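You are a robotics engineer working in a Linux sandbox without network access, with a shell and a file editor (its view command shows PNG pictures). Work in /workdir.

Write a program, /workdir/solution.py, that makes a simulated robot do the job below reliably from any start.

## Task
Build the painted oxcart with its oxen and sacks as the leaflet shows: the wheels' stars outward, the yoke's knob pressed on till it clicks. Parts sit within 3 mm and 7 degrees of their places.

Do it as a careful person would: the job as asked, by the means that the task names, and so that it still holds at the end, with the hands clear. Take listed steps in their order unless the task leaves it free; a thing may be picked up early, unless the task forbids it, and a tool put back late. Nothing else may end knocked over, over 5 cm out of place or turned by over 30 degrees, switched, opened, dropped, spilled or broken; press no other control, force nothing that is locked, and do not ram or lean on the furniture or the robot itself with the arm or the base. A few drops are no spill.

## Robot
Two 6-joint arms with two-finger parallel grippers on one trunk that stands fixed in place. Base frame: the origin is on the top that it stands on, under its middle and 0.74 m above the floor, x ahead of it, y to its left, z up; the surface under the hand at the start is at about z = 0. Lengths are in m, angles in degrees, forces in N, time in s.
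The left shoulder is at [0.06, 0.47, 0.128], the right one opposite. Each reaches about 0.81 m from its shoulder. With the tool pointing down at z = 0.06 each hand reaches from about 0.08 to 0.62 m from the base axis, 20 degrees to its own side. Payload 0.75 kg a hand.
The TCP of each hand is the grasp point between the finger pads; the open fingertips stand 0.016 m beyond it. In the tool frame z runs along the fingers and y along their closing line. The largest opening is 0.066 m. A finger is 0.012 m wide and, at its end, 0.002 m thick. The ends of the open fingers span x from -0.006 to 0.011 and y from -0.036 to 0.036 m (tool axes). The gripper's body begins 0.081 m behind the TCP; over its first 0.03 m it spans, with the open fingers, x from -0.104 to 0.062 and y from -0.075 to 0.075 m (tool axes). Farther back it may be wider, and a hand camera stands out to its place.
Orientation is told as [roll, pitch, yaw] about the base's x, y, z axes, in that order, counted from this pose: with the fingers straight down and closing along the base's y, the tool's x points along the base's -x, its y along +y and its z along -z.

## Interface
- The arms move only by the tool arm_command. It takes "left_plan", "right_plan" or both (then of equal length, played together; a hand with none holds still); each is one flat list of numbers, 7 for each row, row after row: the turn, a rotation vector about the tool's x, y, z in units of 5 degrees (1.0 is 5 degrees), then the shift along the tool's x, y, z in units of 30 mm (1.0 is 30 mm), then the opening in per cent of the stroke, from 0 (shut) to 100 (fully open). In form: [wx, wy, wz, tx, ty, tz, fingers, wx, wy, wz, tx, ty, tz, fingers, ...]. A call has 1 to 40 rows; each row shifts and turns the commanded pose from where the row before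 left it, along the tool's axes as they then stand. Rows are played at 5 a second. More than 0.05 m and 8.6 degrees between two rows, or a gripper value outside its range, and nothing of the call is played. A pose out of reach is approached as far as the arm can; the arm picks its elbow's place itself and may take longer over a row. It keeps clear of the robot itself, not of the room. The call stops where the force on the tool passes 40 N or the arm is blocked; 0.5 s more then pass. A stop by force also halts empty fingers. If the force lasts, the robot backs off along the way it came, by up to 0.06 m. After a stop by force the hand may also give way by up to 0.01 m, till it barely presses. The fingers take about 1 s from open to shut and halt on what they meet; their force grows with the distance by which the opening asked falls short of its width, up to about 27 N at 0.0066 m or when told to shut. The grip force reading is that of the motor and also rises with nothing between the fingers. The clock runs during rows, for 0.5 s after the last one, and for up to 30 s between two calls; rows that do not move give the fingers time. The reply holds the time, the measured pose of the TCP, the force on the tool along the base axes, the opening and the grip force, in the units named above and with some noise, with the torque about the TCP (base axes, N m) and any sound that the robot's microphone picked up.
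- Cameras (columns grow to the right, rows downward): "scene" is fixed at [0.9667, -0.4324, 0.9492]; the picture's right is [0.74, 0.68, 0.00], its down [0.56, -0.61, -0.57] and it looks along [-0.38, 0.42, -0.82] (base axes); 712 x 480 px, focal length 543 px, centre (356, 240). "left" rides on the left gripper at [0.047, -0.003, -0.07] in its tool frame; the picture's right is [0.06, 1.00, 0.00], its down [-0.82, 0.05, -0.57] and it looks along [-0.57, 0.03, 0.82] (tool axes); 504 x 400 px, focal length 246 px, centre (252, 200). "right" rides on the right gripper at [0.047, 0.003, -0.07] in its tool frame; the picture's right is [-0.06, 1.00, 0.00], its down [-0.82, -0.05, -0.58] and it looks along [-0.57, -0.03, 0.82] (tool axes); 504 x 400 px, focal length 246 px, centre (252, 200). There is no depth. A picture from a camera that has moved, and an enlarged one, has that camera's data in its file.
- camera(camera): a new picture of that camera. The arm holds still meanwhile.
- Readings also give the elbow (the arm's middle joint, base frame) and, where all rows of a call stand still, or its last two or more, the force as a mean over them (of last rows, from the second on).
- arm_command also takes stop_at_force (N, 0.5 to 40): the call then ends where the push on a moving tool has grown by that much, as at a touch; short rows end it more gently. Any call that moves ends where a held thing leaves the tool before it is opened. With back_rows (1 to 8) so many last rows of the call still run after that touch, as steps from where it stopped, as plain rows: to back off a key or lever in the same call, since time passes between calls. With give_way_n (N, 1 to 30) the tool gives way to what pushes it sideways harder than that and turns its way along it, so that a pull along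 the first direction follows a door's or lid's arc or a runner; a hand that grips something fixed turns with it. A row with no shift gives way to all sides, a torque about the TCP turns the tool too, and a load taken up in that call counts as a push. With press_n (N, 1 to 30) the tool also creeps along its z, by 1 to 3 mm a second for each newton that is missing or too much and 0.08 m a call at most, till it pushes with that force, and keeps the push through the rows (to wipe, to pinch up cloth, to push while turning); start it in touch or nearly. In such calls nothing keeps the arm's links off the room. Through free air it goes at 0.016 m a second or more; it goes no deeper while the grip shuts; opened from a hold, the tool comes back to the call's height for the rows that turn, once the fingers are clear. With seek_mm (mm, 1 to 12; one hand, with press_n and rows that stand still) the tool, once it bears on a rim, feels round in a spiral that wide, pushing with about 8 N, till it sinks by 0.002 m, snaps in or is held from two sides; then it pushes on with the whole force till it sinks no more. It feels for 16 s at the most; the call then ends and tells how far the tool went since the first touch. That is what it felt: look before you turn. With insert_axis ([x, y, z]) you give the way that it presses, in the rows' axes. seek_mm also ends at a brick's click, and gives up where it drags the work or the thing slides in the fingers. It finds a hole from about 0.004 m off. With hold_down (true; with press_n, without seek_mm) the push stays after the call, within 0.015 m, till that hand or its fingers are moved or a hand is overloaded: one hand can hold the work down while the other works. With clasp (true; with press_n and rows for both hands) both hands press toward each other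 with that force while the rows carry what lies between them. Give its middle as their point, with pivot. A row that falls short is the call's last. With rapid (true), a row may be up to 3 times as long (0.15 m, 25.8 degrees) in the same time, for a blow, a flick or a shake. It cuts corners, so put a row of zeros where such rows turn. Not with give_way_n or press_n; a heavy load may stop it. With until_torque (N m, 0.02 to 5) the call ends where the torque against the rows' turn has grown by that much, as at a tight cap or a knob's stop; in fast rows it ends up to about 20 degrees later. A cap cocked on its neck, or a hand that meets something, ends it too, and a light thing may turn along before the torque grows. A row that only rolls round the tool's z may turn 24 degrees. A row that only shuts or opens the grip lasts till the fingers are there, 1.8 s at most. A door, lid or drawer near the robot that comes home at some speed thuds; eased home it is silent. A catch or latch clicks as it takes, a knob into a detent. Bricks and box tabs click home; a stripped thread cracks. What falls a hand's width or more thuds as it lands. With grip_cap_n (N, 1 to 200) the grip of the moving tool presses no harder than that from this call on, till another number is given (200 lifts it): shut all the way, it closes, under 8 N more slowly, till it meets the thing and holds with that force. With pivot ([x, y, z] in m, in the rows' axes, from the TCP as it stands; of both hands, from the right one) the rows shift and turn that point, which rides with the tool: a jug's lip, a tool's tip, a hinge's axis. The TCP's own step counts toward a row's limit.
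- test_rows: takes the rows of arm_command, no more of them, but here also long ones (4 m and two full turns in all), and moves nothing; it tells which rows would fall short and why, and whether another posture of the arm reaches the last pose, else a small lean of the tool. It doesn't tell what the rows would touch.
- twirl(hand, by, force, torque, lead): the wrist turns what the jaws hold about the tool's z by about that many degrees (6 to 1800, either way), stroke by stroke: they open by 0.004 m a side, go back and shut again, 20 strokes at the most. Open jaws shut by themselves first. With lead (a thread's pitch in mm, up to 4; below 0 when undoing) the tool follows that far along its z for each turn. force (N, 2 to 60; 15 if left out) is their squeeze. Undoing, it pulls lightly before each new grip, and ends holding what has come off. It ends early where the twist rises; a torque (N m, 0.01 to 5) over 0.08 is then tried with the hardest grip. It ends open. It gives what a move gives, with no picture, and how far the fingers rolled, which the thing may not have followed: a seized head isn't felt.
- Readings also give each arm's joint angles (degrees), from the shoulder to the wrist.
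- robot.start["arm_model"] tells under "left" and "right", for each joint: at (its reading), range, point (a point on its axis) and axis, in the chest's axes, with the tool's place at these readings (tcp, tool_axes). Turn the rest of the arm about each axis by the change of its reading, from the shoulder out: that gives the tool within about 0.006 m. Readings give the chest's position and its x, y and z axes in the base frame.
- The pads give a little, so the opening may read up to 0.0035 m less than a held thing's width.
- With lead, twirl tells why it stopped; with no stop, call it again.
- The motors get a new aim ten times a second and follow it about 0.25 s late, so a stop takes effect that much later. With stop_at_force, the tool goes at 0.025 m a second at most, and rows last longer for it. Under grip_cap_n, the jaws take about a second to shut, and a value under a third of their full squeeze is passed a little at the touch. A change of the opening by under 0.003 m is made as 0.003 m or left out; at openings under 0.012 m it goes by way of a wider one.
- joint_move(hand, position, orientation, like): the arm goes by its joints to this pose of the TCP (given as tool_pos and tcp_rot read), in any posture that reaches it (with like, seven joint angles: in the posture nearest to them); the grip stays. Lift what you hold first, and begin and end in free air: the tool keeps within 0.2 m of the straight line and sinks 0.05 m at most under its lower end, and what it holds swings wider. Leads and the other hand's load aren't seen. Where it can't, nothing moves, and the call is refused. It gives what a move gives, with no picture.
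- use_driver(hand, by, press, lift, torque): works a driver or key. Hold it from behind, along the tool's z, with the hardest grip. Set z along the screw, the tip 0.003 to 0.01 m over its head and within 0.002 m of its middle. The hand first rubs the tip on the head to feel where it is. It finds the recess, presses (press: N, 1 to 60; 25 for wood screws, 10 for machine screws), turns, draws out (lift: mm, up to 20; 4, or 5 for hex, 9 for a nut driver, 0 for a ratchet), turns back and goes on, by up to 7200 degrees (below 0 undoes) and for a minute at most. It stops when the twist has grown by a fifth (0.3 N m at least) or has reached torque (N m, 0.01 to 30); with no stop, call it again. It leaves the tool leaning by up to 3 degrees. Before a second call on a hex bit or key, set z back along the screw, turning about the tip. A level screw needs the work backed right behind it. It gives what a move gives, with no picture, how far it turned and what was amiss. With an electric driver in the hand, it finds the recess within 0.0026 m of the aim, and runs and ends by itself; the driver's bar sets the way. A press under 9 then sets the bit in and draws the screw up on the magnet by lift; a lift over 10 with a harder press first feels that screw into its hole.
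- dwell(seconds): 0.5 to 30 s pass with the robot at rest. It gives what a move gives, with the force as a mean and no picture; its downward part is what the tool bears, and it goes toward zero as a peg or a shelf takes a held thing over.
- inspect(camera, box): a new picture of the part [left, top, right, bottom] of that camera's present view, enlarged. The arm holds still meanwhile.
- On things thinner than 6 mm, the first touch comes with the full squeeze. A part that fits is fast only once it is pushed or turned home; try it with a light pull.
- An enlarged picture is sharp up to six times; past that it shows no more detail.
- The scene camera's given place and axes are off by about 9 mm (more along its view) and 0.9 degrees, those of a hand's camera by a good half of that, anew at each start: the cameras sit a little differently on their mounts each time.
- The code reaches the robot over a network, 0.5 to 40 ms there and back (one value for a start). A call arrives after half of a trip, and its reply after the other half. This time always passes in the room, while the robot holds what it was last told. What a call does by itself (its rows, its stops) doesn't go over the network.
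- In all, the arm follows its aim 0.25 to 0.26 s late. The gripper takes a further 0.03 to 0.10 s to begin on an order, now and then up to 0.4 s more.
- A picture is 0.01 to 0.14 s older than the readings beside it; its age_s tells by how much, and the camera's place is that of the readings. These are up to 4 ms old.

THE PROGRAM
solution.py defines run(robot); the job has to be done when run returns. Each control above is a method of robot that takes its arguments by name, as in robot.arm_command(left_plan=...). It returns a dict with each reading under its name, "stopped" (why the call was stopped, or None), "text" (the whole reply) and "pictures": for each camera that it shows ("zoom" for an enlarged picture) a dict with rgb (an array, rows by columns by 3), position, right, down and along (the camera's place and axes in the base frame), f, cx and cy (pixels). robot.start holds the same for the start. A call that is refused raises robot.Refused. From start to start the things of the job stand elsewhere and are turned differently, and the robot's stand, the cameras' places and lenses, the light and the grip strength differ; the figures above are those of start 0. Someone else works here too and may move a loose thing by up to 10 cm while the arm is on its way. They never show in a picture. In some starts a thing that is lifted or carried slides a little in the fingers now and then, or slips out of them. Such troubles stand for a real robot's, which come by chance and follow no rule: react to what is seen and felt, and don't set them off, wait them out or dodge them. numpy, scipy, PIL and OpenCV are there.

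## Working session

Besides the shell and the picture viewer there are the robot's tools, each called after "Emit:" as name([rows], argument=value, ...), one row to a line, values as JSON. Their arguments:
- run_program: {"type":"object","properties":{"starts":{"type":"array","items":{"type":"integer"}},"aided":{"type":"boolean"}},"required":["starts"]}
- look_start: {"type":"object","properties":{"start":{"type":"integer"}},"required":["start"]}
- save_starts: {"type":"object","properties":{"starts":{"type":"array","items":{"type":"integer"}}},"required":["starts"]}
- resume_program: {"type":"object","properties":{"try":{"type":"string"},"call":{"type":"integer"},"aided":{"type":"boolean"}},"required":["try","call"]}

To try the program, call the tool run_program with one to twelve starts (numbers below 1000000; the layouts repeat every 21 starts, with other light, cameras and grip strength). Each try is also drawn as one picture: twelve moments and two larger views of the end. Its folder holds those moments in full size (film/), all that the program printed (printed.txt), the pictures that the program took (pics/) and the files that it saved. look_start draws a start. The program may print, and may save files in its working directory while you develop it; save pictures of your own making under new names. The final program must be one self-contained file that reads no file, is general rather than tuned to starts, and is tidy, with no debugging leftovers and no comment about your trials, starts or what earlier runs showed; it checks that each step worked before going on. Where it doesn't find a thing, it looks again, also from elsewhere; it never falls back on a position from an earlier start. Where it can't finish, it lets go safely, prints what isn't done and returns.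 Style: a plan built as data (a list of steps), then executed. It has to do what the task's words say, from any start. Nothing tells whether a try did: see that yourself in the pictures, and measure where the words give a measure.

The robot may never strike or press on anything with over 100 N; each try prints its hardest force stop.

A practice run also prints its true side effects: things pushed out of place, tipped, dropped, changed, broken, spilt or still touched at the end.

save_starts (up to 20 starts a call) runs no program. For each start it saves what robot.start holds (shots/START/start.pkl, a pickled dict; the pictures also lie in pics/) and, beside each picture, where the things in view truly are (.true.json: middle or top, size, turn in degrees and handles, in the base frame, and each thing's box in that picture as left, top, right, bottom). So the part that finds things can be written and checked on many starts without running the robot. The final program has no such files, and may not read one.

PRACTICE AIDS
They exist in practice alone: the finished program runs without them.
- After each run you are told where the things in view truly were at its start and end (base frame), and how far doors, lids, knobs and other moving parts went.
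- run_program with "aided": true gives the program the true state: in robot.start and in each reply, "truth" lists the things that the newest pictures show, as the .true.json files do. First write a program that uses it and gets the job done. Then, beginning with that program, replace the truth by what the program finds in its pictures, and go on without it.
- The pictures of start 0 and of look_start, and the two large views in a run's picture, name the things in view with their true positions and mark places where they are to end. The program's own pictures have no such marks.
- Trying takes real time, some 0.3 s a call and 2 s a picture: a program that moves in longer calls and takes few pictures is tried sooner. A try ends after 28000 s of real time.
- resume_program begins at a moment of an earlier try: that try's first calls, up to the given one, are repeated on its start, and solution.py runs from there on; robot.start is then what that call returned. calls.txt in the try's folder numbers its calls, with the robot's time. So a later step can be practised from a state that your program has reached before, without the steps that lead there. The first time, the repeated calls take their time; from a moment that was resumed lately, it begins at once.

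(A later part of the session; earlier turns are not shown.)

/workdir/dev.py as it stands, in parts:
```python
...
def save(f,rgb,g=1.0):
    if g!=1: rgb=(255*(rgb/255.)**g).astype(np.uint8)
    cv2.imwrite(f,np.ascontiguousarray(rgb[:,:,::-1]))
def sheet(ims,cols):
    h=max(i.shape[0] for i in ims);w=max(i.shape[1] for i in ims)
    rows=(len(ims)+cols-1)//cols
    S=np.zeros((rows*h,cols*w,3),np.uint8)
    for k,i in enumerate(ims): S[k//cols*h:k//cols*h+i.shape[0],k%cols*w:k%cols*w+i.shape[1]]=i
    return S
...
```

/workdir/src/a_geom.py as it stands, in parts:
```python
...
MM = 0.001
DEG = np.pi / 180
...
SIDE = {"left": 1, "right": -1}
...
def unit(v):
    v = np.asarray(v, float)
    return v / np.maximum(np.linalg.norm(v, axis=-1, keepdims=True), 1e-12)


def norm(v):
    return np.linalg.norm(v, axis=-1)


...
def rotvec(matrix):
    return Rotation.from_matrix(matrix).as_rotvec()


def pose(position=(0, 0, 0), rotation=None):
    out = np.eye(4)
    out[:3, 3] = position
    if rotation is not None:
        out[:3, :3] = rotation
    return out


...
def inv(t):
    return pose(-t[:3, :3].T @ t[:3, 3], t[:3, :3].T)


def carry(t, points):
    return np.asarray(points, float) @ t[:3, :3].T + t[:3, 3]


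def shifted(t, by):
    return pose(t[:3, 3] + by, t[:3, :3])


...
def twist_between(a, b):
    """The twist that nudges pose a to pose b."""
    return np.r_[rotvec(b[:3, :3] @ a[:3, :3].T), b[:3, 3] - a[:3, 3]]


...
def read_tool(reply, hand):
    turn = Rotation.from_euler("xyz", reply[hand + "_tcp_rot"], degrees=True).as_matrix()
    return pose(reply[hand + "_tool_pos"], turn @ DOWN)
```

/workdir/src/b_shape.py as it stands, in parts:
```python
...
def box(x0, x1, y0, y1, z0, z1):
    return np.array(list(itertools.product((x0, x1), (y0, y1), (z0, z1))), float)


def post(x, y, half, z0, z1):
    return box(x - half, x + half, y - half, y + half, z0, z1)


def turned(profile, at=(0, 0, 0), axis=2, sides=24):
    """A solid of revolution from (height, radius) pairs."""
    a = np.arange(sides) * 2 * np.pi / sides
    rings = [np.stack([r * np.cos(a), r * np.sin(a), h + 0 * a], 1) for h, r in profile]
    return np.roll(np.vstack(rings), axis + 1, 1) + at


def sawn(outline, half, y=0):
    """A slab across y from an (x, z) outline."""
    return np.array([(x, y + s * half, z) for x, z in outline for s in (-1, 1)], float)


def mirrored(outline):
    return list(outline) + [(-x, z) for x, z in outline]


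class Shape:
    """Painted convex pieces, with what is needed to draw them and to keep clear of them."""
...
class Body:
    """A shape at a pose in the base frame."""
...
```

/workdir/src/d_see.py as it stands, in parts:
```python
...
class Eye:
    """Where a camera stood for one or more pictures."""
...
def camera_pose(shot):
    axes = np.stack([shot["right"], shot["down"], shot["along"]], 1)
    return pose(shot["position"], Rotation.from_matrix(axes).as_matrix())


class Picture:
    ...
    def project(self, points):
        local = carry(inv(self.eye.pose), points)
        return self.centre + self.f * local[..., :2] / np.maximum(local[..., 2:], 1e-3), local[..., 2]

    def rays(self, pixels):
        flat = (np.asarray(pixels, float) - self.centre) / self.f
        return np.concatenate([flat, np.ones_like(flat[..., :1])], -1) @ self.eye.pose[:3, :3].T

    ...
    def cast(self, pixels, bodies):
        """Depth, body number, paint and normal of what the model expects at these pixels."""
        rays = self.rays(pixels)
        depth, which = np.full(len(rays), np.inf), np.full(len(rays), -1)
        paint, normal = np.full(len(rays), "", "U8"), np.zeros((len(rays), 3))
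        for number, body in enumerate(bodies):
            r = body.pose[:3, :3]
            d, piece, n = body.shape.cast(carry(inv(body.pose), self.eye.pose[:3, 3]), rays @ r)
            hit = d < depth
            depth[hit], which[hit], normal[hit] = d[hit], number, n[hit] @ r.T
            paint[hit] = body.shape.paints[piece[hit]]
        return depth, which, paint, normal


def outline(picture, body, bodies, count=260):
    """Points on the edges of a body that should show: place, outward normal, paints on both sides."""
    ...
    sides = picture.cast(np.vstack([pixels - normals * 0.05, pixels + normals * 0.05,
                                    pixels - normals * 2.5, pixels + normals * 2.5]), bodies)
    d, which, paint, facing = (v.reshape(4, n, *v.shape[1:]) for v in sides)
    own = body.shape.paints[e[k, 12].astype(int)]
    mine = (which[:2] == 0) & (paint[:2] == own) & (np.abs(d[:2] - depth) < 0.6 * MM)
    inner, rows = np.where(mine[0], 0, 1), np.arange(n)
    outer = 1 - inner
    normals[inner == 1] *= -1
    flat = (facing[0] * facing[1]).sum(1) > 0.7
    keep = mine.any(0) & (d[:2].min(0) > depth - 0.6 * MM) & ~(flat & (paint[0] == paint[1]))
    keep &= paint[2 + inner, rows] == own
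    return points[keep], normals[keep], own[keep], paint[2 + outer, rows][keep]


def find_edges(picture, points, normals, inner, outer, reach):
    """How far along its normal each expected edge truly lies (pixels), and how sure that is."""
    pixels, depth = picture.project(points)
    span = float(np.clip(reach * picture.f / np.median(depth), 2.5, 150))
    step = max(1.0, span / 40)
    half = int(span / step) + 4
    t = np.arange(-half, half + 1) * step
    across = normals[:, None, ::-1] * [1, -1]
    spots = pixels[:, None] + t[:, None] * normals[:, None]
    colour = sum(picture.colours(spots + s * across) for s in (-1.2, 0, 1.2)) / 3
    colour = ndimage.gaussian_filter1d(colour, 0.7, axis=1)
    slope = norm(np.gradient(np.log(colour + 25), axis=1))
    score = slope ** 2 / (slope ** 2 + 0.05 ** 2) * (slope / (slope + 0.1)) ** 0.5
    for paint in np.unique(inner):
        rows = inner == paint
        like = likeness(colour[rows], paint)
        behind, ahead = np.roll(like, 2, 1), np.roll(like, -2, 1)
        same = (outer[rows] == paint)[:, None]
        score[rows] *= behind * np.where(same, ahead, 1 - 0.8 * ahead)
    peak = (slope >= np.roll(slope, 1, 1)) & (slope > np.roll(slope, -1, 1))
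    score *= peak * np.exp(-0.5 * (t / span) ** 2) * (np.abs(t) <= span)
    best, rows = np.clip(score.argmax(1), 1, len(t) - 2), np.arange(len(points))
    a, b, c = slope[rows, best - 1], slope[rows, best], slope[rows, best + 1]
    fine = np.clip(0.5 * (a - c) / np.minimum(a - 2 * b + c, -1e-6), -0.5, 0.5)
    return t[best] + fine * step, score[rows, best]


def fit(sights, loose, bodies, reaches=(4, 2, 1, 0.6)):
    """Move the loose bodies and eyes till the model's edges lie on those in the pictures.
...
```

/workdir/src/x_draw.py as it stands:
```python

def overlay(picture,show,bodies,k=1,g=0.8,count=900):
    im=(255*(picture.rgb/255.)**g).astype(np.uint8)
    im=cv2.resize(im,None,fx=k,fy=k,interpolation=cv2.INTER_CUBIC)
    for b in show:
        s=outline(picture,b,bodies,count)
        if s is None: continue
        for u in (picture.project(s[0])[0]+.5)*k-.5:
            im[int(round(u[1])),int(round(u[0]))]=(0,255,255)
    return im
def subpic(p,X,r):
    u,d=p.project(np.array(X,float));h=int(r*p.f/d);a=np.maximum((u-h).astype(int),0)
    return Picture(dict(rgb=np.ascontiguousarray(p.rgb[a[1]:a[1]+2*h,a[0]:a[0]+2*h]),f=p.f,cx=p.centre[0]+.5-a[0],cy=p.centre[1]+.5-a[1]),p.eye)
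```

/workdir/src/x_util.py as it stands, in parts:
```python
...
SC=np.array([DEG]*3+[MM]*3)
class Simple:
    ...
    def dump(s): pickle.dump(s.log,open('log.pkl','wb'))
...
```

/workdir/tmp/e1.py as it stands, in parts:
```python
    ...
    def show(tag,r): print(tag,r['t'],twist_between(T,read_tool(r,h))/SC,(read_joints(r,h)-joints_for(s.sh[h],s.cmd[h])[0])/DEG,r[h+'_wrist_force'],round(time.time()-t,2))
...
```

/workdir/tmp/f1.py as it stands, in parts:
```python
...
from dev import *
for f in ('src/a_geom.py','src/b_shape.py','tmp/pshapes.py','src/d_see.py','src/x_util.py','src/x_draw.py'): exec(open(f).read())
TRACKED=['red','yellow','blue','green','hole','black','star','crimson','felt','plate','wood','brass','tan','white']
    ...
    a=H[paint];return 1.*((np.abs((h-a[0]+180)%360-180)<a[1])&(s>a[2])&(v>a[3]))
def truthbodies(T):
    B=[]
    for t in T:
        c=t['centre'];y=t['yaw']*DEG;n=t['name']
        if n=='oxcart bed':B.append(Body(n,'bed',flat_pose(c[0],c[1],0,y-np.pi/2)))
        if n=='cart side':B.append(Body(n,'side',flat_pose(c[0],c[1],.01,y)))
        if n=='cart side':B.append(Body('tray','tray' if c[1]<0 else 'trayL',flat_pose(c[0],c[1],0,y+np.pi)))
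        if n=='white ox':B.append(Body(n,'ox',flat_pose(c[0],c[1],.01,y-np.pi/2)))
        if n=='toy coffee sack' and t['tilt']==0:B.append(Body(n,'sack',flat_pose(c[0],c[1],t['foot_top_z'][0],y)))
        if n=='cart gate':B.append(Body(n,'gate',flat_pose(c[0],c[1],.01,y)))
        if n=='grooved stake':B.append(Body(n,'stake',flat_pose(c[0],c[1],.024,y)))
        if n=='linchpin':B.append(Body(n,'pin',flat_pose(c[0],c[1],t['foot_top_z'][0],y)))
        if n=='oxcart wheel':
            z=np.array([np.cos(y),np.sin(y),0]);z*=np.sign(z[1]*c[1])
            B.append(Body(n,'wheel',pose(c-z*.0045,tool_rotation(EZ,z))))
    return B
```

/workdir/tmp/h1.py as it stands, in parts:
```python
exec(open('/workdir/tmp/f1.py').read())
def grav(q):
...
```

View /workdir/tmp/m1.png

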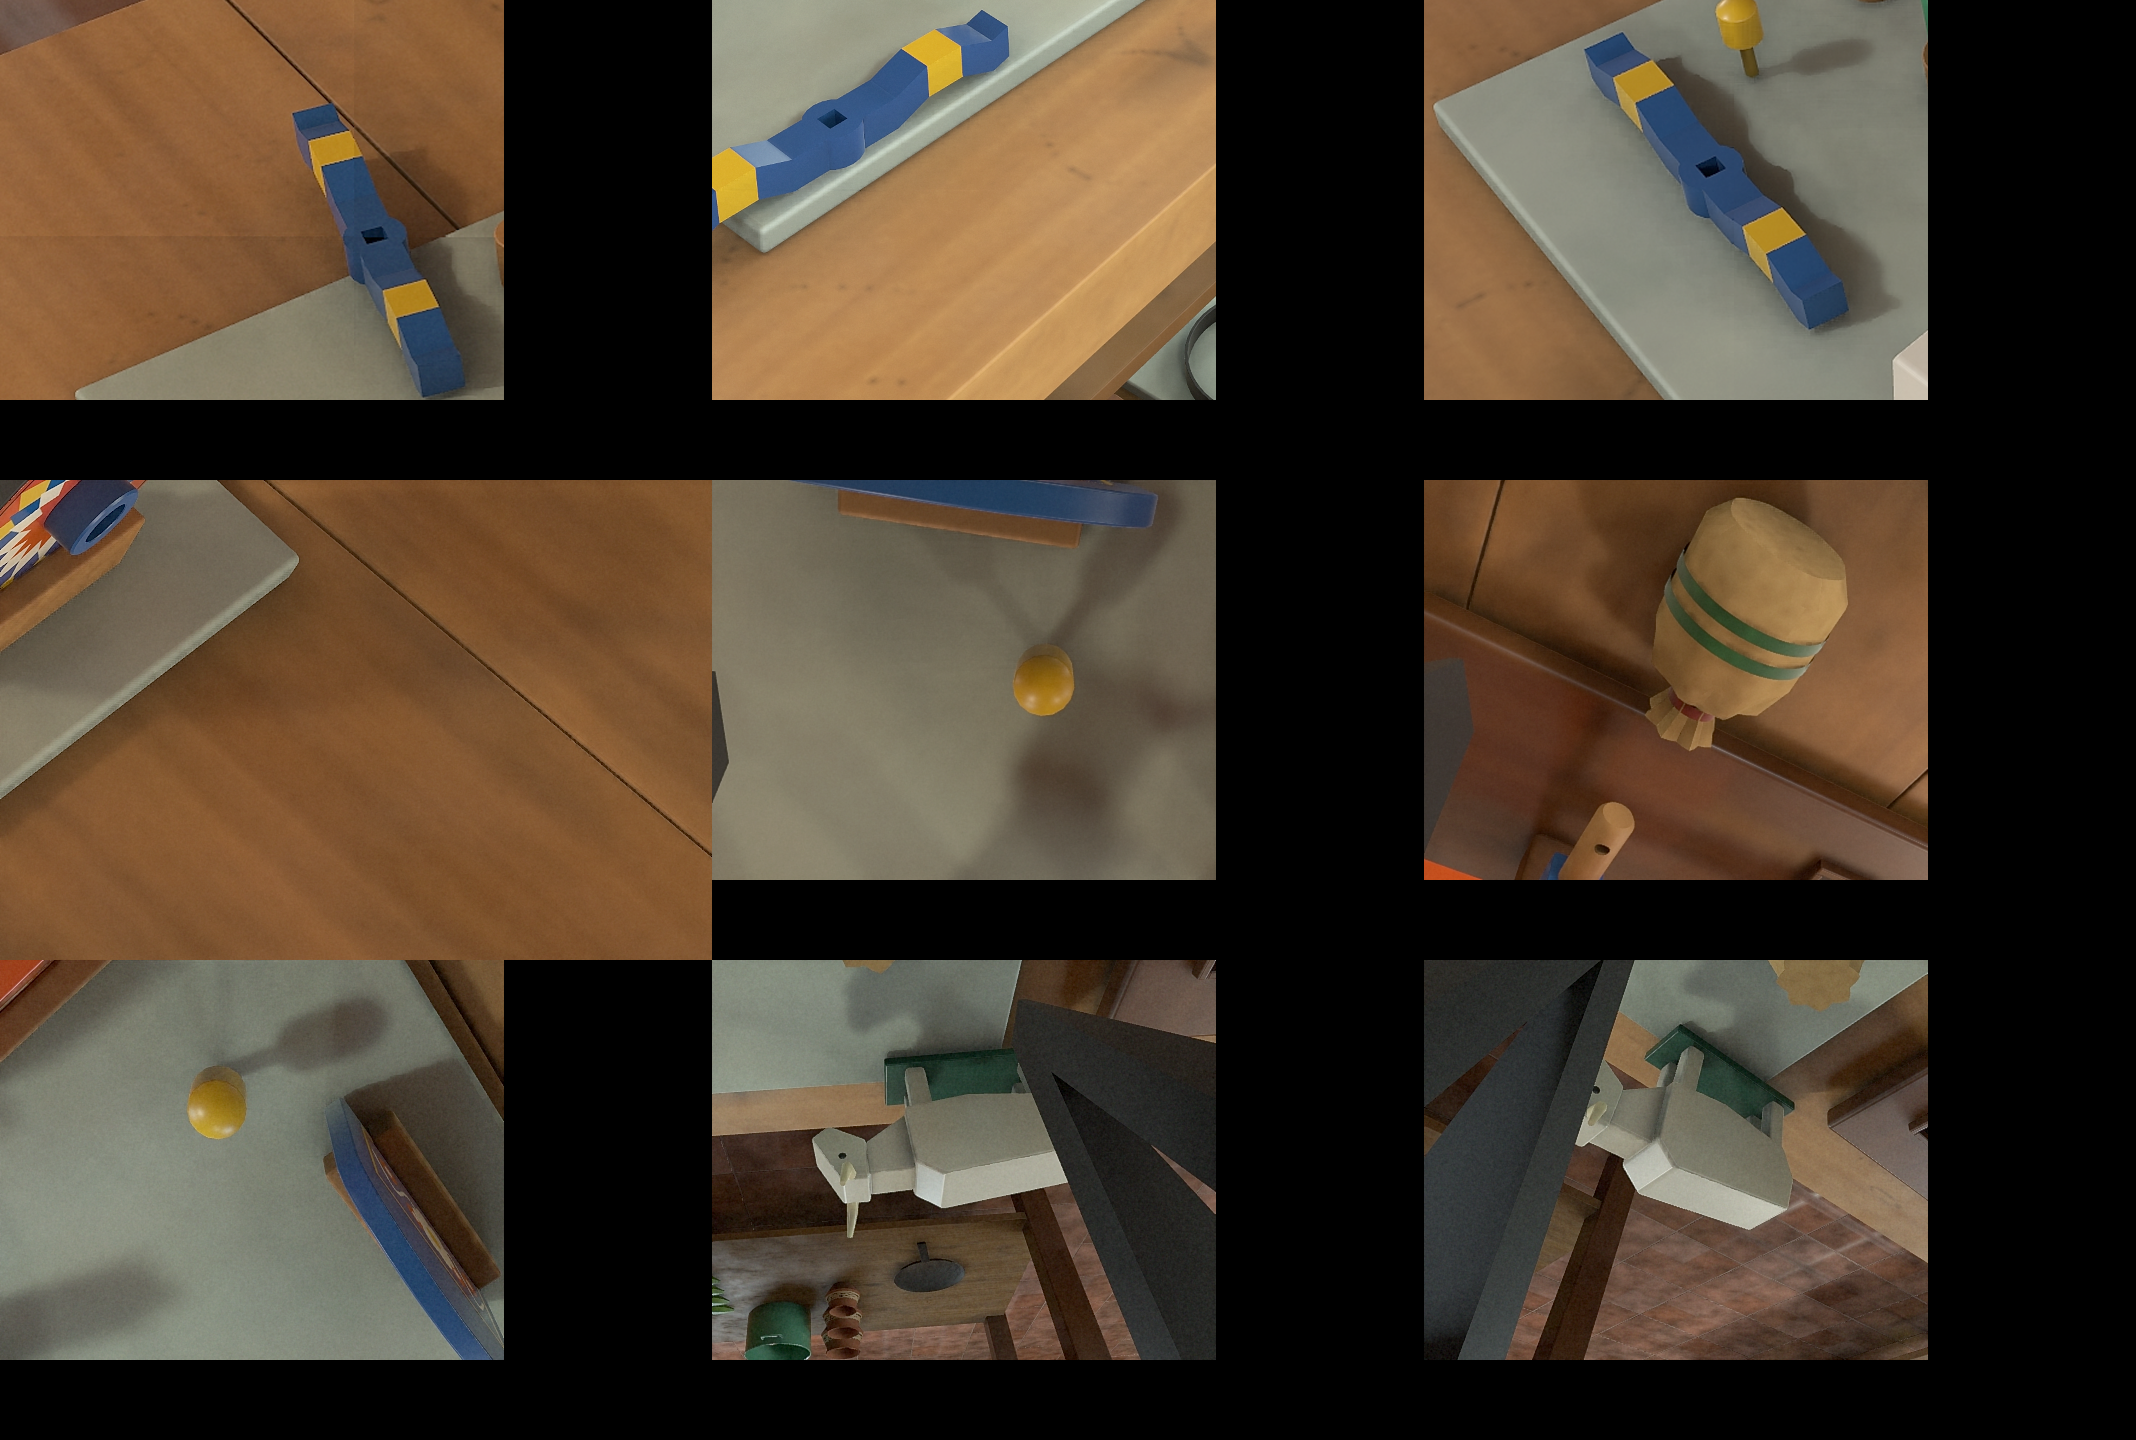

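```bash
cd /workdir && cat > src/c_paint.py <<'E'


# ---------------------------------------------------------------- paints

# Ranges of hue (degrees), saturation and brightness.
PAINTS = {
    "red": (7, 18, 0.5, 1, 55, 255), "crimson": (-12, 5, 0.5, 1, 45, 255),
    "yellow": (38, 54, 0.68, 1, 55, 255), "brass": (33, 50, 0.6, 1, 30, 255),
    "green": (100, 175, 0.3, 1, 12, 160), "blue": (200, 250, 0.25, 1, 15, 220),
    "tan": (31, 42, 0.42, 0.7, 55, 220), "wood": (23, 33, 0.45, 0.85, 40, 220),
    "plate": (12, 25, 0.3, 0.9, 20, 95), "felt": (42, 150, 0, 0.27, 55, 170),
    "white": (20, 90, 0, 0.3, 120, 255), "black": (-180, 180, 0, 0.33, 0, 55),
    "finger": (-180, 180, 0, 0.25, 0, 85), "hole": (-180, 180, 0, 1, 0, 80),
    "star": (-180, 180, 0, 1, 90, 255)}


def features(rgb):
    """Hue, chroma and brightness."""
    rgb = np.asarray(rgb, np.float32)
    hsv = cv2.cvtColor(rgb.reshape(1, -1, 3), cv2.COLOR_RGB2HSV).reshape(rgb.shape)
    return np.stack([hsv[..., 0], hsv[..., 1] * hsv[..., 2], hsv[..., 2]], -1)


def likeness(feature, paint):
    """How well these colours pass for the paint, from 0 to 1."""
    hue, chroma, value = np.moveaxis(feature, -1, 0)
    h0, h1, s0, s1, v0, v1 = PAINTS[paint]
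    off_hue = np.maximum(np.abs((hue - (h0 + h1) / 2 + 180) % 360 - 180) - (h1 - h0) / 2, 0)
    saturation = chroma / (value + 8)
    off = ((off_hue / (1.2 + 130 / (chroma + 1))) ** 2
           + ((saturation - np.clip(saturation, s0, s1)) / 0.08) ** 2
           + (np.log((value + 8) / (np.clip(value, v0, v1) + 8)) / 0.22) ** 2)
    return 1 / (1 + off / 3) ** 2
E
python3 - <<'E'
import re
s=open('/workdir/src/d_see.py').read()
s=s.replace("TRACKED","list(PAINTS)").replace("likeness(colour[rows], paint)","likeness(features(colour[rows]), paint)")
s=s.replace('''        for number, body in enumerate(bodies):
            r = body.pose[:3, :3]
            d, piece, n = body.shape.cast(carry(inv(body.pose), self.eye.pose[:3, 3]), rays @ r)
            hit = d < depth
            depth[hit], which[hit], normal[hit] = d[hit], number, n[hit] @ r.T
            paint[hit] = body.shape.paints[piece[hit]]
''','''        origin, ways = self.eye.pose[:3, 3], unit(rays)
        for number, body in enumerate(bodies):
            to, r = body.middle - origin, body.pose[:3, :3]
            rows = np.flatnonzero(to @ to - (ways @ to) ** 2 < body.shape.radius ** 2)
            if len(rows):
                d, piece, n = body.shape.cast(carry(inv(body.pose), origin), rays[rows] @ r)
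                hit = d < depth[rows]
                rows = rows[hit]
                depth[rows], which[rows], normal[rows] = d[hit], number, n[hit] @ r.T
                paint[rows] = body.shape.paints[piece[hit]]
''')
open('/workdir/src/d_see.py','w').write(s)
E
cat > tmp/pshapes.py <<'E'
PAR=dict(bed=dict(plx=154.5,ply=89.5,plz=15.4,ax=-75,dx=69.2,dy=52,dz=91.5,dzb=77.5,hx=58,hy=41,hh=5.5,px=128,py=5.8,pzt=89.7,pzb=78,pinx=116,sq=3.2,sqz=103,pr=2.4,pz=111,bx=8,by=56,bz=61.5,az=68.5,ar=5.7,ay=90,ahy=81.5,ahr=2.4,fx0=24.7,fx1=119.2,fy0=21.2,fy1=59,fz=19.5,fw=3),
 wheel=dict(r=51,t=4,hr=10,hz=13,br=6.5,dr=49.5),
 stake=dict(w=8,g=3,c=4.5,h=50,ct=51.5,tw=4.5,g2=4.3,h2=47),
 side=dict(l=53.5,t=2.5,h0=41,h1=43,h2=45.8,h3=47),
 gate=dict(l=35.5,t=2.5,h0=42,h1=51,h2=57.5,h3=60),
 pin=dict(r=6,z0=16,z1=26.5,r2=4.5,sr=1.9),
 knob=dict(r=7.3,h=16,g=8.3,r2=7,h2=14),
 tray=dict(x0=-70,x1=235,y0=-105,y1=172,sx=37,sy=8,sz=21,gx=8,gy=25,wx=31,wy=11,wz=30,cr=13,cz=24,hr=9,hz=28,hx=105,hy=-68,k0=34,k1=46,kz=20,ky=4),
 sack=dict(r0=17,r1=22,r2=23.4,r3=22.5,r4=17,r5=8,r6=12,b0=23,b1=28,b2=31,b3=35,br=23.8,br2=23),
 ox=dict(bw=15,a0=20,a1=63,b0=8,b1=70,c0=-57,c1=61,d0=-61,d1=46,e0=-53,e1=29,f1=26,g1=30,nw=8.5,n0=40,n1=62,n2=45,n3=60,n4=34,hw=10,h0=65,h1=42,h2=58,h3=36,h4=52,h5=67,p0=-59,p1=24,pw=14.5,pz=5,l0=11.5,l1=-47.5,lx=5,ly0=4.5,ly1=12.5),
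 yoke=dict(w=6.5,r=9.5,t=12,hh=3.5,x1=22,x2=33.5,x3=47.5,x4=60,x5=67,b1=0,t1=12,b2=5,t2=17,b4=0,t4=12,b5=6,t5=16),
 finger=dict(ta=-5,tb=5,k=.07,o0=1.3,z1=-22,o1=16,z2=-42,xa=-27,xb=27,o2=22,z3=-48,x3=27.5,z4=-53,x4=24,y0=0),
 leaflet=dict(w=210,d=130,h=270,e=250),
 )
if os.path.exists('/workdir/tmp/par.json'):
    for k,v in json.load(open('/workdir/tmp/par.json')).items():PAR[k].update({a:b for a,b in v.items() if a in PAR[k]})
ALIAS={'trayL':'tray','oxB':'ox','fingerL':'finger'}
def mk(kind,p):
    class o:pass
    for k,v in p.items(): setattr(o,k,v)
    S=(-1,1)
    if kind=='bed':
        P=[('plate',box(-o.plx,o.plx,-o.ply,o.ply,0,o.plz)),('x',box(-87,-63,-50,50,15,62)),('red',box(o.ax-o.dx,o.ax+o.dx,-o.dy,o.dy,o.dzb,o.dz)),
           ('yellow',box(o.ax+o.dx,o.px,-o.py,o.py,o.pzb,o.pzt)),('brass',post(o.pinx,0,o.sq,o.pzt,o.sqz)),('brass',turned([(o.sqz,o.pr),(o.pz-1.2,o.pr),(o.pz,1.5)],(o.pinx,0,0),sides=12)),
           ('blue',box(o.ax-o.bx,o.ax+o.bx,-o.by,o.by,o.bz,o.dzb)),('wood',turned([(-o.ay,o.ar),(o.ay,o.ar)],(o.ax,0,o.az),1))]
        P+=[('hole',post(o.ax+a*o.hx,b*o.hy,o.hh,o.dz,o.dz+.02)) for a in S for b in S]
        P+=[('hole',turned([(-.5,o.ahr),(0.0,o.ahr)],(o.ax,b*o.ahy,o.az+o.ar),sides=12)) for b in S]
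        for b in S:
            P+=[('plate',box(x0,x1,b*y0,b*y1,o.plz,o.fz)) for x0,x1,y0,y1 in((o.fx0,o.fx1,o.fy0,o.fy0+o.fw),(o.fx0,o.fx1,o.fy1-o.fw,o.fy1),(o.fx0,o.fx0+o.fw,o.fy0,o.fy1),(o.fx1-o.fw,o.fx1,o.fy0,o.fy1))]
    if kind=='wheel':
        P=[('black',turned([(-o.t,o.r),(o.t,o.r)],sides=64)),('red',turned([(-o.t-.02,o.dr),(-o.t,o.dr)],sides=64)),('star',turned([(o.t,o.dr),(o.t+.02,o.dr)],sides=64)),('blue',turned([(o.t,o.hr),(o.hz,o.hr)])),('hole',turned([(-o.t-.04,o.br),(o.hz+.02,o.br)]))]
    if kind=='stake':
        P=[('green',post(0,0,o.c,0,o.ct)),('green',post(0,0,o.tw,-12,0))]
        P+=[('green',np.vstack([box(a*o.g,a*o.w,b*o.g,b*o.w,0,o.h2),box(a*o.g2,a*o.w,b*o.g2,b*o.w,0,o.h)])) for a in S for b in S]
    if kind=='side': P=[('red',sawn(mirrored([(o.l,0),(o.l,o.h0),(49,o.h1),(27,o.h2),(0,o.h3)]),o.t))]
    if kind=='gate': P=[('blue',sawn(mirrored([(o.l,0),(o.l,o.h0),(30,o.h1),(17,o.h2),(0,o.h3)]),o.t))]
    if kind=='pin': P=[('yellow',turned([(o.z0,o.r),(o.z1,o.r),(29,o.r2),(30,1.5)])),('brass',turned([(0,o.sr),(o.z0,o.sr)],sides=12))]
    if kind=='knob': P=[('crimson',turned([(0,o.r),(o.g,o.r)])),('crimson',turned([(o.g,o.r2),(o.h2,o.r2),(o.h,.3)])),('hole',turned([(-.02,3),(0,3)],sides=12))]
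    if kind[:4]=='tray':
        P=[('felt',box(o.x0,o.x1,o.y0,o.y1,0,10)),('wood',box(-o.sx,o.sx,-o.sy,o.sy,10,o.sz)),('wood',box(-40-o.gx,-40+o.gx,100-o.gy,100+o.gy,10,o.sz)),('wood',box(-o.wx,o.wx,-70-o.wy,-70+o.wy,10,o.wz))]
        P+=[('wood',box(a*o.k0,a*o.k1,-70-o.ky,-70+o.ky,10,o.kz)) for a in S]
        P+=[('wood',turned([(10,o.cr),(o.cz,o.cr)],(105,y,0))) for y in(-10,50)]+[('wood',turned([(10,o.hr),(o.hz,o.hr)],(o.hx,o.hy,0)))]
        if kind=='trayL':P=[(a,b*[1,-1,1]) for a,b in P]
    if kind=='sack': P=[('tan',turned([(0,o.r0),(6,o.r1),(20,o.r2),(32,o.r3),(44,o.r4),(54,o.r5)])),('tan',turned([(54,6.5),(67,o.r6)],sides=12)),('green',turned([(o.b0,o.br),(o.b1,o.br)])),('green',turned([(o.b2,o.br2),(o.b3,o.br2)]))]
    if kind[:2]=='ox':
        c='white' if kind=='ox' else 'black'
        P=[(c,sawn([(o.a0,o.a1),(o.b0,o.b1),(o.c0,o.c1),(o.d0,o.d1),(o.e0,o.e1),(-7,o.f1),(o.a0,o.g1)],o.bw)),(c,sawn([(o.n0,o.n1),(o.a0,o.n3),(o.a0,o.n4),(o.n0,o.n2)],o.nw)),(c,sawn([(o.n0,o.h5),(o.n0,46),(o.h2,o.h3),(o.h0,o.h1),(o.h4,o.h5)],o.hw)),('green',box(o.p0,o.p1,-o.pw,o.pw,0,o.pz))]
        P+=[(c,box(x-o.lx,x+o.lx,b*o.ly0,b*o.ly1,o.pz,32)) for x in(o.l0,o.l1) for b in S]
        P+=[('x',np.vstack([box(45,51,b*9,b*10,61,67),box(46,50,b*18,b*20,66,70),box(48,50,b*22,b*23,80,81)])) for b in S]
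    if kind=='yoke':
        K=[(0,0,o.t),(o.x1,o.b1,o.t1),(o.x2,o.b2,o.t2),(o.x3,o.b2,o.t2),(o.x4,o.b4,o.t4),(o.x5,o.b5,o.t5)]
        P=[('yellow' if i==2 else 'blue',sawn([(a*k[0],z) for k in K[i:i+2] for z in k[1:]],o.w)) for i in range(5) for a in S]+[('blue',turned([(0,o.r),(o.t,o.r)])),('hole',post(0,0,o.hh,-.02,o.t+.3))]
    if kind[:6]=='finger':
        f=(16-o.z1)/(16-o.z2)
        K=[(16,o.ta,o.tb,o.o0),(o.z1,o.ta+(o.xa-o.ta)*f,o.tb+(o.xb-o.tb)*f,o.o1),(o.z2,o.xa,o.xb,o.o2),(o.z3,o.xa,o.x3,o.o2),(o.z4,-24,o.x4,o.o2)]
        P=[('finger',np.array([(x,y+o.y0,z) for z,a,b,t in K for x in(a,b) for y in(o.k*(16-z),t)])),('x',box(-19,19,5,23,-72,-53))]
        if kind=='fingerL':P=[(a,b*[1,-1,1]) for a,b in P]
    if kind=='leaflet':P=[('white',sawn([(0,0),(-o.d,o.h),(-o.d-3,o.h),(-3,0)],o.w)),('x',sawn([(-o.e,0),(-o.d-3,o.h-5),(-6,0)],o.w-1))]
    return Shape(P)
def remake():
    for k in list(PAR)+list(ALIAS):SHAPES[k]=mk(k,PAR[ALIAS.get(k,k)])
SHAPES={};remake()
def pfit(groups,free,reach,prior=1.0):
    "groups: (sights,loose,bodies); free: list of (kind,param)"
    H=np.eye(len(free))/prior**2;G=np.zeros(len(free));pert={}
    def foot(sh,X,T,own):
        e=sh.edges;d=e[:,3:6]-e[:,:3];t=np.clip(((X[:,None]-e[:,:3])*d).sum(2)/(d*d).sum(1),0,1);F=e[:,:3]+t[...,None]*d
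        D=norm(F-X[:,None])+(sh.paints[e[:,12].astype(int)][None]!=own[:,None])
        if T is not None:D=D+(np.abs(T[0]@unit(d).T)<.99)+(T[1][:,None]!=e[:,12])
        k=D.argmin(1);return F[np.arange(len(X)),k],(unit(d)[k],e[k,12])
    tot=[]
    for sights,loose,bodies in groups:
        for b in bodies:b.shape=SHAPES[b.kind]
        for p,b in sights:b.shape=SHAPES[b.kind]
        fit(sights,loose,bodies,(reach,));slot={t:len(free)+6*i for i,t in enumerate(loose)};n=len(free)+6*len(loose);h=np.zeros((n,n));g=np.zeros(n)
        for t,(ex,sp) in loose.items():a=slice(slot[t],slot[t]+6);h[a,a]=np.diag((SC*sp)**-2.);g[a]=h[a,a]@twist_between(t.pose,ex)
        for p,b in sights:
            s=outline(p,b,bodies)
            if s is None or len(s[0])<3:continue
            miss,sure=find_edges(p,*s,reach*MM);px,d=p.project(s[0]);zoom=p.f/d
            pull=zoom[:,None]*np.c_[s[1],-((px-p.centre)*s[1]).sum(1)/p.f]@p.eye.pose[:3,:3].T;noise=np.hypot(.5,.15*MM*zoom)
            w=sure/(1+(miss/np.maximum(1.5*noise,.6*reach*MM*zoom))**2)**2/noise**2/(1+len(miss)/25);j=np.zeros((len(miss),n));tot+=list((sure>.1)&(abs(miss)<2*noise))
            for t,sg in((b,1),(p.eye,-1)):
                if t in slot:j[:,slot[t]:slot[t]+6]=sg*np.c_[np.cross(s[0]-t.pose[:3,3],pull),pull]
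            X=carry(inv(b.pose),s[0]);T=None
            for i,(k,a) in enumerate(free):
                if k!=ALIAS.get(b.kind,b.kind):continue
                if T is None:X,T=foot(b.shape,X,None,s[2])
                if (b.kind,a) not in pert:pert[b.kind,a]=mk(b.kind,{**PAR[k],a:PAR[k][a]+.002})
                D=(foot(pert[b.kind,a],X,T,s[2])[0]-X)/.002;D[norm(D)>(3*MM if a!='k' else 1)]=0
                j[:,i]=((D@b.pose[:3,:3].T)*pull).sum(1)
            h+=j.T@(j*w[:,None]);g+=j.T@(w*miss)
        m=len(free);K=h[:m,m:]@np.linalg.inv(h[m:,m:]);H+=h[:m,:m]-K@h[m:,:m];G+=g[:m]-K@g[m:]
    d=np.linalg.solve(H,G)
    for (k,a),v in zip(free,d):PAR[k][a]=round(PAR[k][a]+v,3)
    remake();return np.sqrt(np.diag(np.linalg.inv(H))),np.mean(tot)
E
python3 - <<'E'
s=open('/workdir/tmp/f1.py').read()
a=s.index('TRACKED');b=s.index('def truthbodies')
s=s[:a]+s[b:];s=s.replace("'src/d_see.py'","'src/c_paint.py','src/d_see.py'")
open('/workdir/tmp/f1.py','w').write(s)
E
cat > tmp/g1.py <<'E'
exec(open('/workdir/tmp/f1.py').read())
def fingers(w):return [Body('f','finger',pose((0,w/2,0))),Body('f','fingerL',pose((0,-w/2,0)))]
ims=[]
for s in (10,0,3,5):
    st=pickle.load(open(f'shots/{s}/start.pkl','rb'))
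    for h in list(SIDE)[:1]:
        n=inv(read_tool(st,h))@camera_pose(st['pictures'][h]);p=Picture(st['pictures'][h],Eye(n));B=fingers(.066);ims.append(overlay(p,B,B))
save('tmp/m1.png',sheet(ims,2))
E
python3 tmp/g1.py
```

```text
(no output)
```

View /workdir/tmp/m1.png

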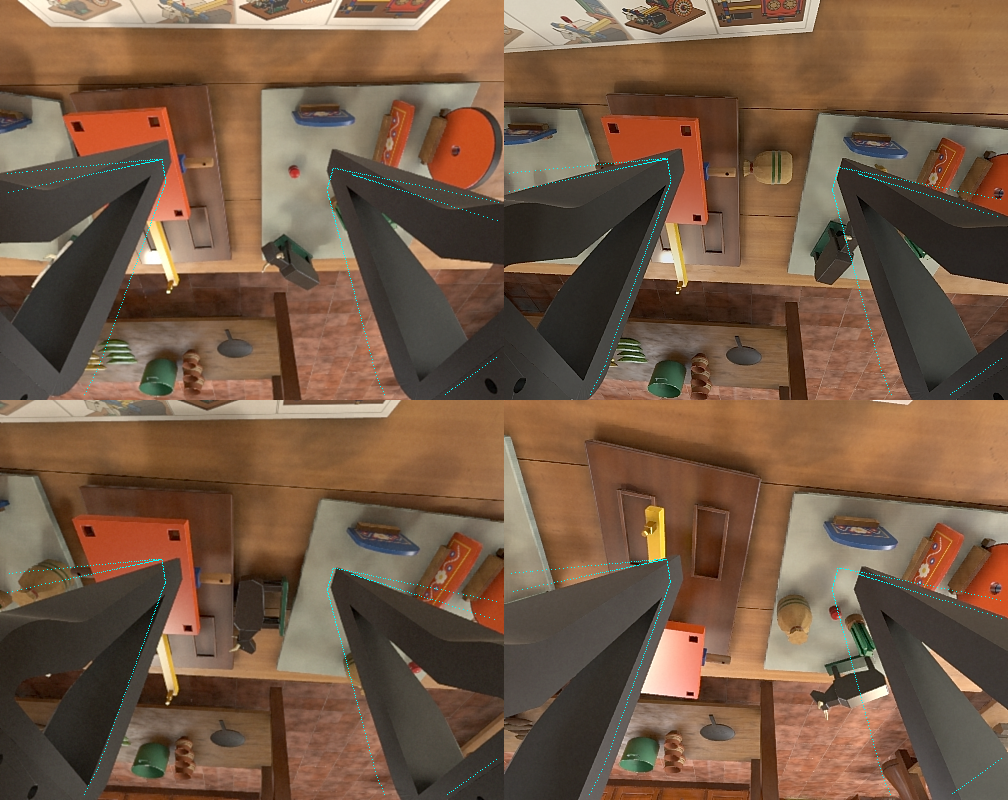

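```bash
cd /workdir && python3 - <<'E'
s=open('/workdir/src/d_see.py').read()
s=s.replace('''    flat = (facing[0] * facing[1]).sum(1) > 0.7
''','''    flat = ((facing[0] * facing[1]).sum(1) > 0.7) | (own == "finger")
''')
open('/workdir/src/d_see.py','w').write(s)
E
cat > tmp/g2.py <<'E'
exec(open('/workdir/tmp/f1.py').read())
_mk=mk
def mk(kind,p):
    if kind[:4]!='jaws':return _mk(kind,p)
    w=float(kind[4:]);f=_mk('finger',p)
    return Shape([(a if a!='x' else 'x',(c/MM+[0,w/2,0])*[1,s,1]) for a,c in zip(f.paints,f.corners) for s in(-1,1)])
def jaws(w,T=np.eye(4)):
    k=f'jaws{w*1000:.1f}';ALIAS[k]='finger';SHAPES[k]=mk(k,PAR['finger']);return Body(k,k,T)
L=pickle.load(open('runs/008_start10/log.pkl','rb'));P=[e for e in L if e[0]=='pic'];G=[];show=[]
n=inv(read_tool(P[11][4],'left'))@camera_pose(P[11][3]['pictures']['left']);E=Eye(n)
SP=[2,2,2,10,10,10]
def full(S,lo,B):
    for r in (8,6,4,3,2,1.5):fit(S,lo,B,(r,))
S=[]
for e in P[11:19]:
    p=Picture(list(e[3]['pictures'].values())[0],E);b=jaws(e[4]['left_width']);S.append((p,b));print(e[4]['left_width'])
full(S[:2],{E:(n,SP)},[]);G.append((S,{E:(n,SP)},[]));show+=S[:8:2]
Es=Eye(camera_pose(P[0][3]['pictures']['scene']))
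for e in P[2:11:2]:
    T=read_tool(e[4],'left');b=jaws(e[4]['left_width'],T);p=Picture(e[3]['pictures']['zoom'],Es)
    g=np.stack(np.meshgrid(np.arange(-120,832,4),np.arange(-120,600,4)),-1);m=np.isfinite(p.cast(g.reshape(-1,2),[b])[0]).reshape(g.shape[:2]).astype(np.float32);m=m-cv2.blur(m,(9,9))
    u=cv2.minMaxLoc(cv2.matchTemplate(m,likeness(features(p.rgb),'finger')[::4,::4].astype(np.float32),cv2.TM_CCORR))[3];d=120-4*np.array(u)
    b.pose=shifted(T,Es.pose[:3,:2]@d/p.f*p.project(T[:3,3])[1]);lo={b:(b.pose,[4,4,4,6,6,6])};full([(p,b)],lo,[]);G.append(([(p,b)],lo,[]));show.append((p,b))
for s in range(12):
    st=pickle.load(open(f'shots/{s}/start.pkl','rb'))
    for h in SIDE:
        n=inv(read_tool(st,h))@camera_pose(st['pictures'][h]);E=Eye(n);S=[(Picture(st['pictures'][h],E),jaws(.066))];full(S,{E:(n,SP)},[]);G.append((S,{E:(n,SP)},[]))
free=[('finger',a) for a in PAR['finger'] if a not in('z3','z4','x4')]
for r in (3,3,2,2,1.5,1.5,1,1,1,.7,.7):sd,ag=pfit(G,free,r)
print(ag,{a:(float(PAR[k][a]),float(round(s,2))) for (k,a),s in zip(free,sd)})
M=[]
for S,lo,B in G[:1]+G[6:]:
    a,c=fit(S,lo,B,(.7,));E=S[0][0].eye;d=inv(lo[E][0])@E.pose;M.append(np.r_[rotvec(d[:3,:3])/DEG,d[:3,3]/MM,list(a.values())[0][0]])
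M=np.array(M);print(M.mean(0),M.std(0),M[:,6],np.sqrt(np.diag(c[E]))/SC)
json.dump({'finger':PAR['finger']},open('tmp/par.json','w'))
save('tmp/m1.png',sheet([overlay(p,[b],[])[-400:,(p.size[0]-504)//2:][:,:504] for p,b in [show[i] for i in(0,1,2,4,5,6)]],3))
E
export OMP_NUM_THREADS=1; time python3 tmp/g2.py
```

```text
0.066
0.066
0.033
0.033
0.0129
0.0129
0.0
0.0
0.6751325704716717 {'ta': (0.198, 0.44), 'tb': (9.785, 0.44), 'k': (0.11, 0.0), 'o0': (-0.038, 0.28), 'z1': (-26.336, 0.9), 'o1': (18.618, 0.42), 'z2': (-47.799, 0.43), 'xa': (-24.531, 0.45), 'xb': (31.817, 0.45), 'o2': (25.917, 0.31), 'x3': (29.107, 1.0), 'y0': (-0.147, 0.28)}
[ 0.14  0.07  0.09 -1.05 -0.14 -0.17  0.71] [0.49 0.36 0.4  3.21 3.04 6.53 0.07] [0.72 0.71 0.76 0.72 0.64 0.41 0.75 0.72 0.74 0.76 0.75 0.75 0.73 0.73 0.72 0.73 0.78 0.78 0.65 0.64 0.69 0.71 0.73 0.73 0.68] [0.49 0.53 0.79 0.58 1.68 0.86]
real	0m12.254s
user	0m12.049s
sys	0m0.117s
```

View /workdir/tmp/m1.png

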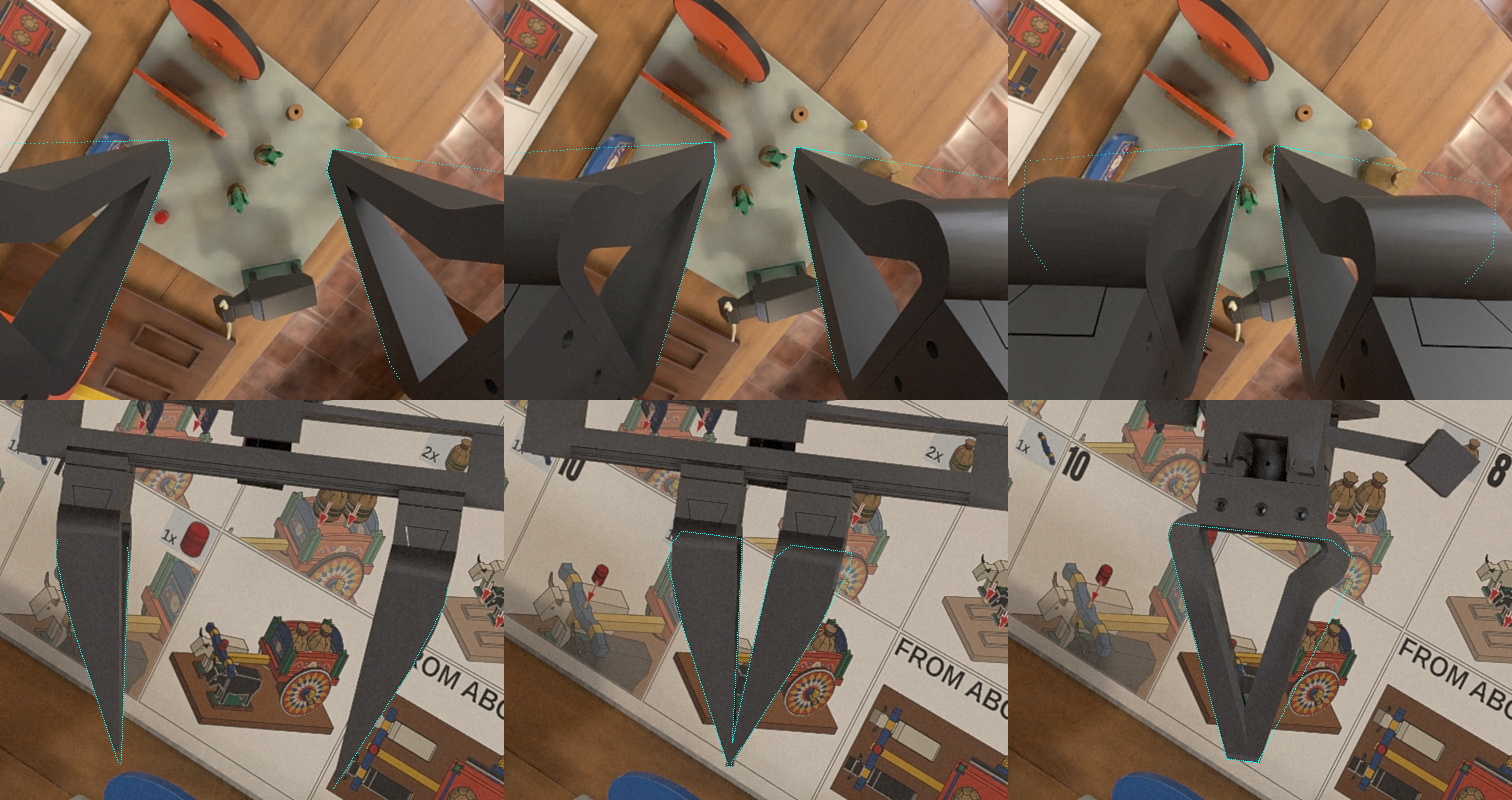

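```bash
cd /workdir && python3 - <<'E'
s=open('/workdir/tmp/pshapes.py').read()
s=s.replace("finger=dict(ta=-5,tb=5,k=.07,o0=1.3,z1=-22,o1=16,z2=-42,xa=-27,xb=27,o2=22,z3=-48,x3=27.5,z4=-53,x4=24,y0=0)","finger=dict(ta=0,tb=9.7,k=.1,o0=1.2,z1=-26,o1=18,xa=-25,xb=20,o2=24,y0=0,cx=20,cz=-47,cr=9,x5=17,z5=-32)")
a=s.index("        f=(16-o.z1)");b=s.index("        if kind=='fingerL'")
s=s[:a]+'''        f=(16-o.z1)/66
        K=[(16,o.ta,o.tb,o.o0),(o.z1,o.ta+(o.xa-o.ta)*f,o.tb+(o.xb-o.tb)*f,o.o1),(-50,o.xa,o.xb,o.o2)]
        P=[('finger',np.array([(x,y+o.y0,z) for z,a,b,t in K for x in(a,b) for y in(o.k*(16-z),t)])),('x',box(-19,19,7,23,-72,-50))]
        Q=[(o.cx+o.cr*np.cos(a*DEG),o.cz+o.cr*np.sin(a*DEG)) for a in(45,15,-15,-60)]+[(o.x5,o.z5),(15,-55)]
        P+=[('finger',np.array([(x,y+o.y0,z) for x,z in Q for y in(o.k*(16-z),o.o2+(o.o1-o.o2)*(z+50)/(o.z1+50))]))]
'''+s[b:]
open('/workdir/tmp/pshapes.py','w').write(s)
E
rm tmp/par.json; export OMP_NUM_THREADS=1; sed -i 's/sheet(\[overlay(p,\[b\],\[\])\(.*\)(0,1,2,4,5,6)/sheet([overlay(p,[b],[])\1(0,2,6)/' tmp/g2.py; python3 tmp/g2.py | tail -2
```

```text
0.7707054066197394 {'ta': (-0.615, 0.5), 'tb': (9.4, 0.49), 'k': (0.108, 0.0), 'o0': (0.597, 0.28), 'z1': (-31.627, 0.81), 'o1': (21.831, 0.39), 'xa': (-25.743, 0.5), 'xb': (22.585, 0.47), 'o2': (26.348, 0.27), 'y0': (-0.122, 0.06), 'cx': (18.043, 0.61), 'cz': (-47.297, 0.35), 'cr': (9.715, 0.45), 'x5': (16.724, 0.89), 'z5': (-33.425, 0.85)}
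[-0.01 -0.05  0.1  -1.03  0.2   0.53  0.78] [0.2  0.39 0.28 3.28 3.21 6.45 0.11] [0.74 0.75 0.98 0.96 0.58 0.69 0.8  0.77 0.78 0.86 0.86 0.95 0.82 0.81 0.79 0.85 0.76 0.9  0.58 0.68 0.67 0.74 0.86 0.74 0.59] [0.55 0.54 0.83 0.54 1.78 0.61]
```

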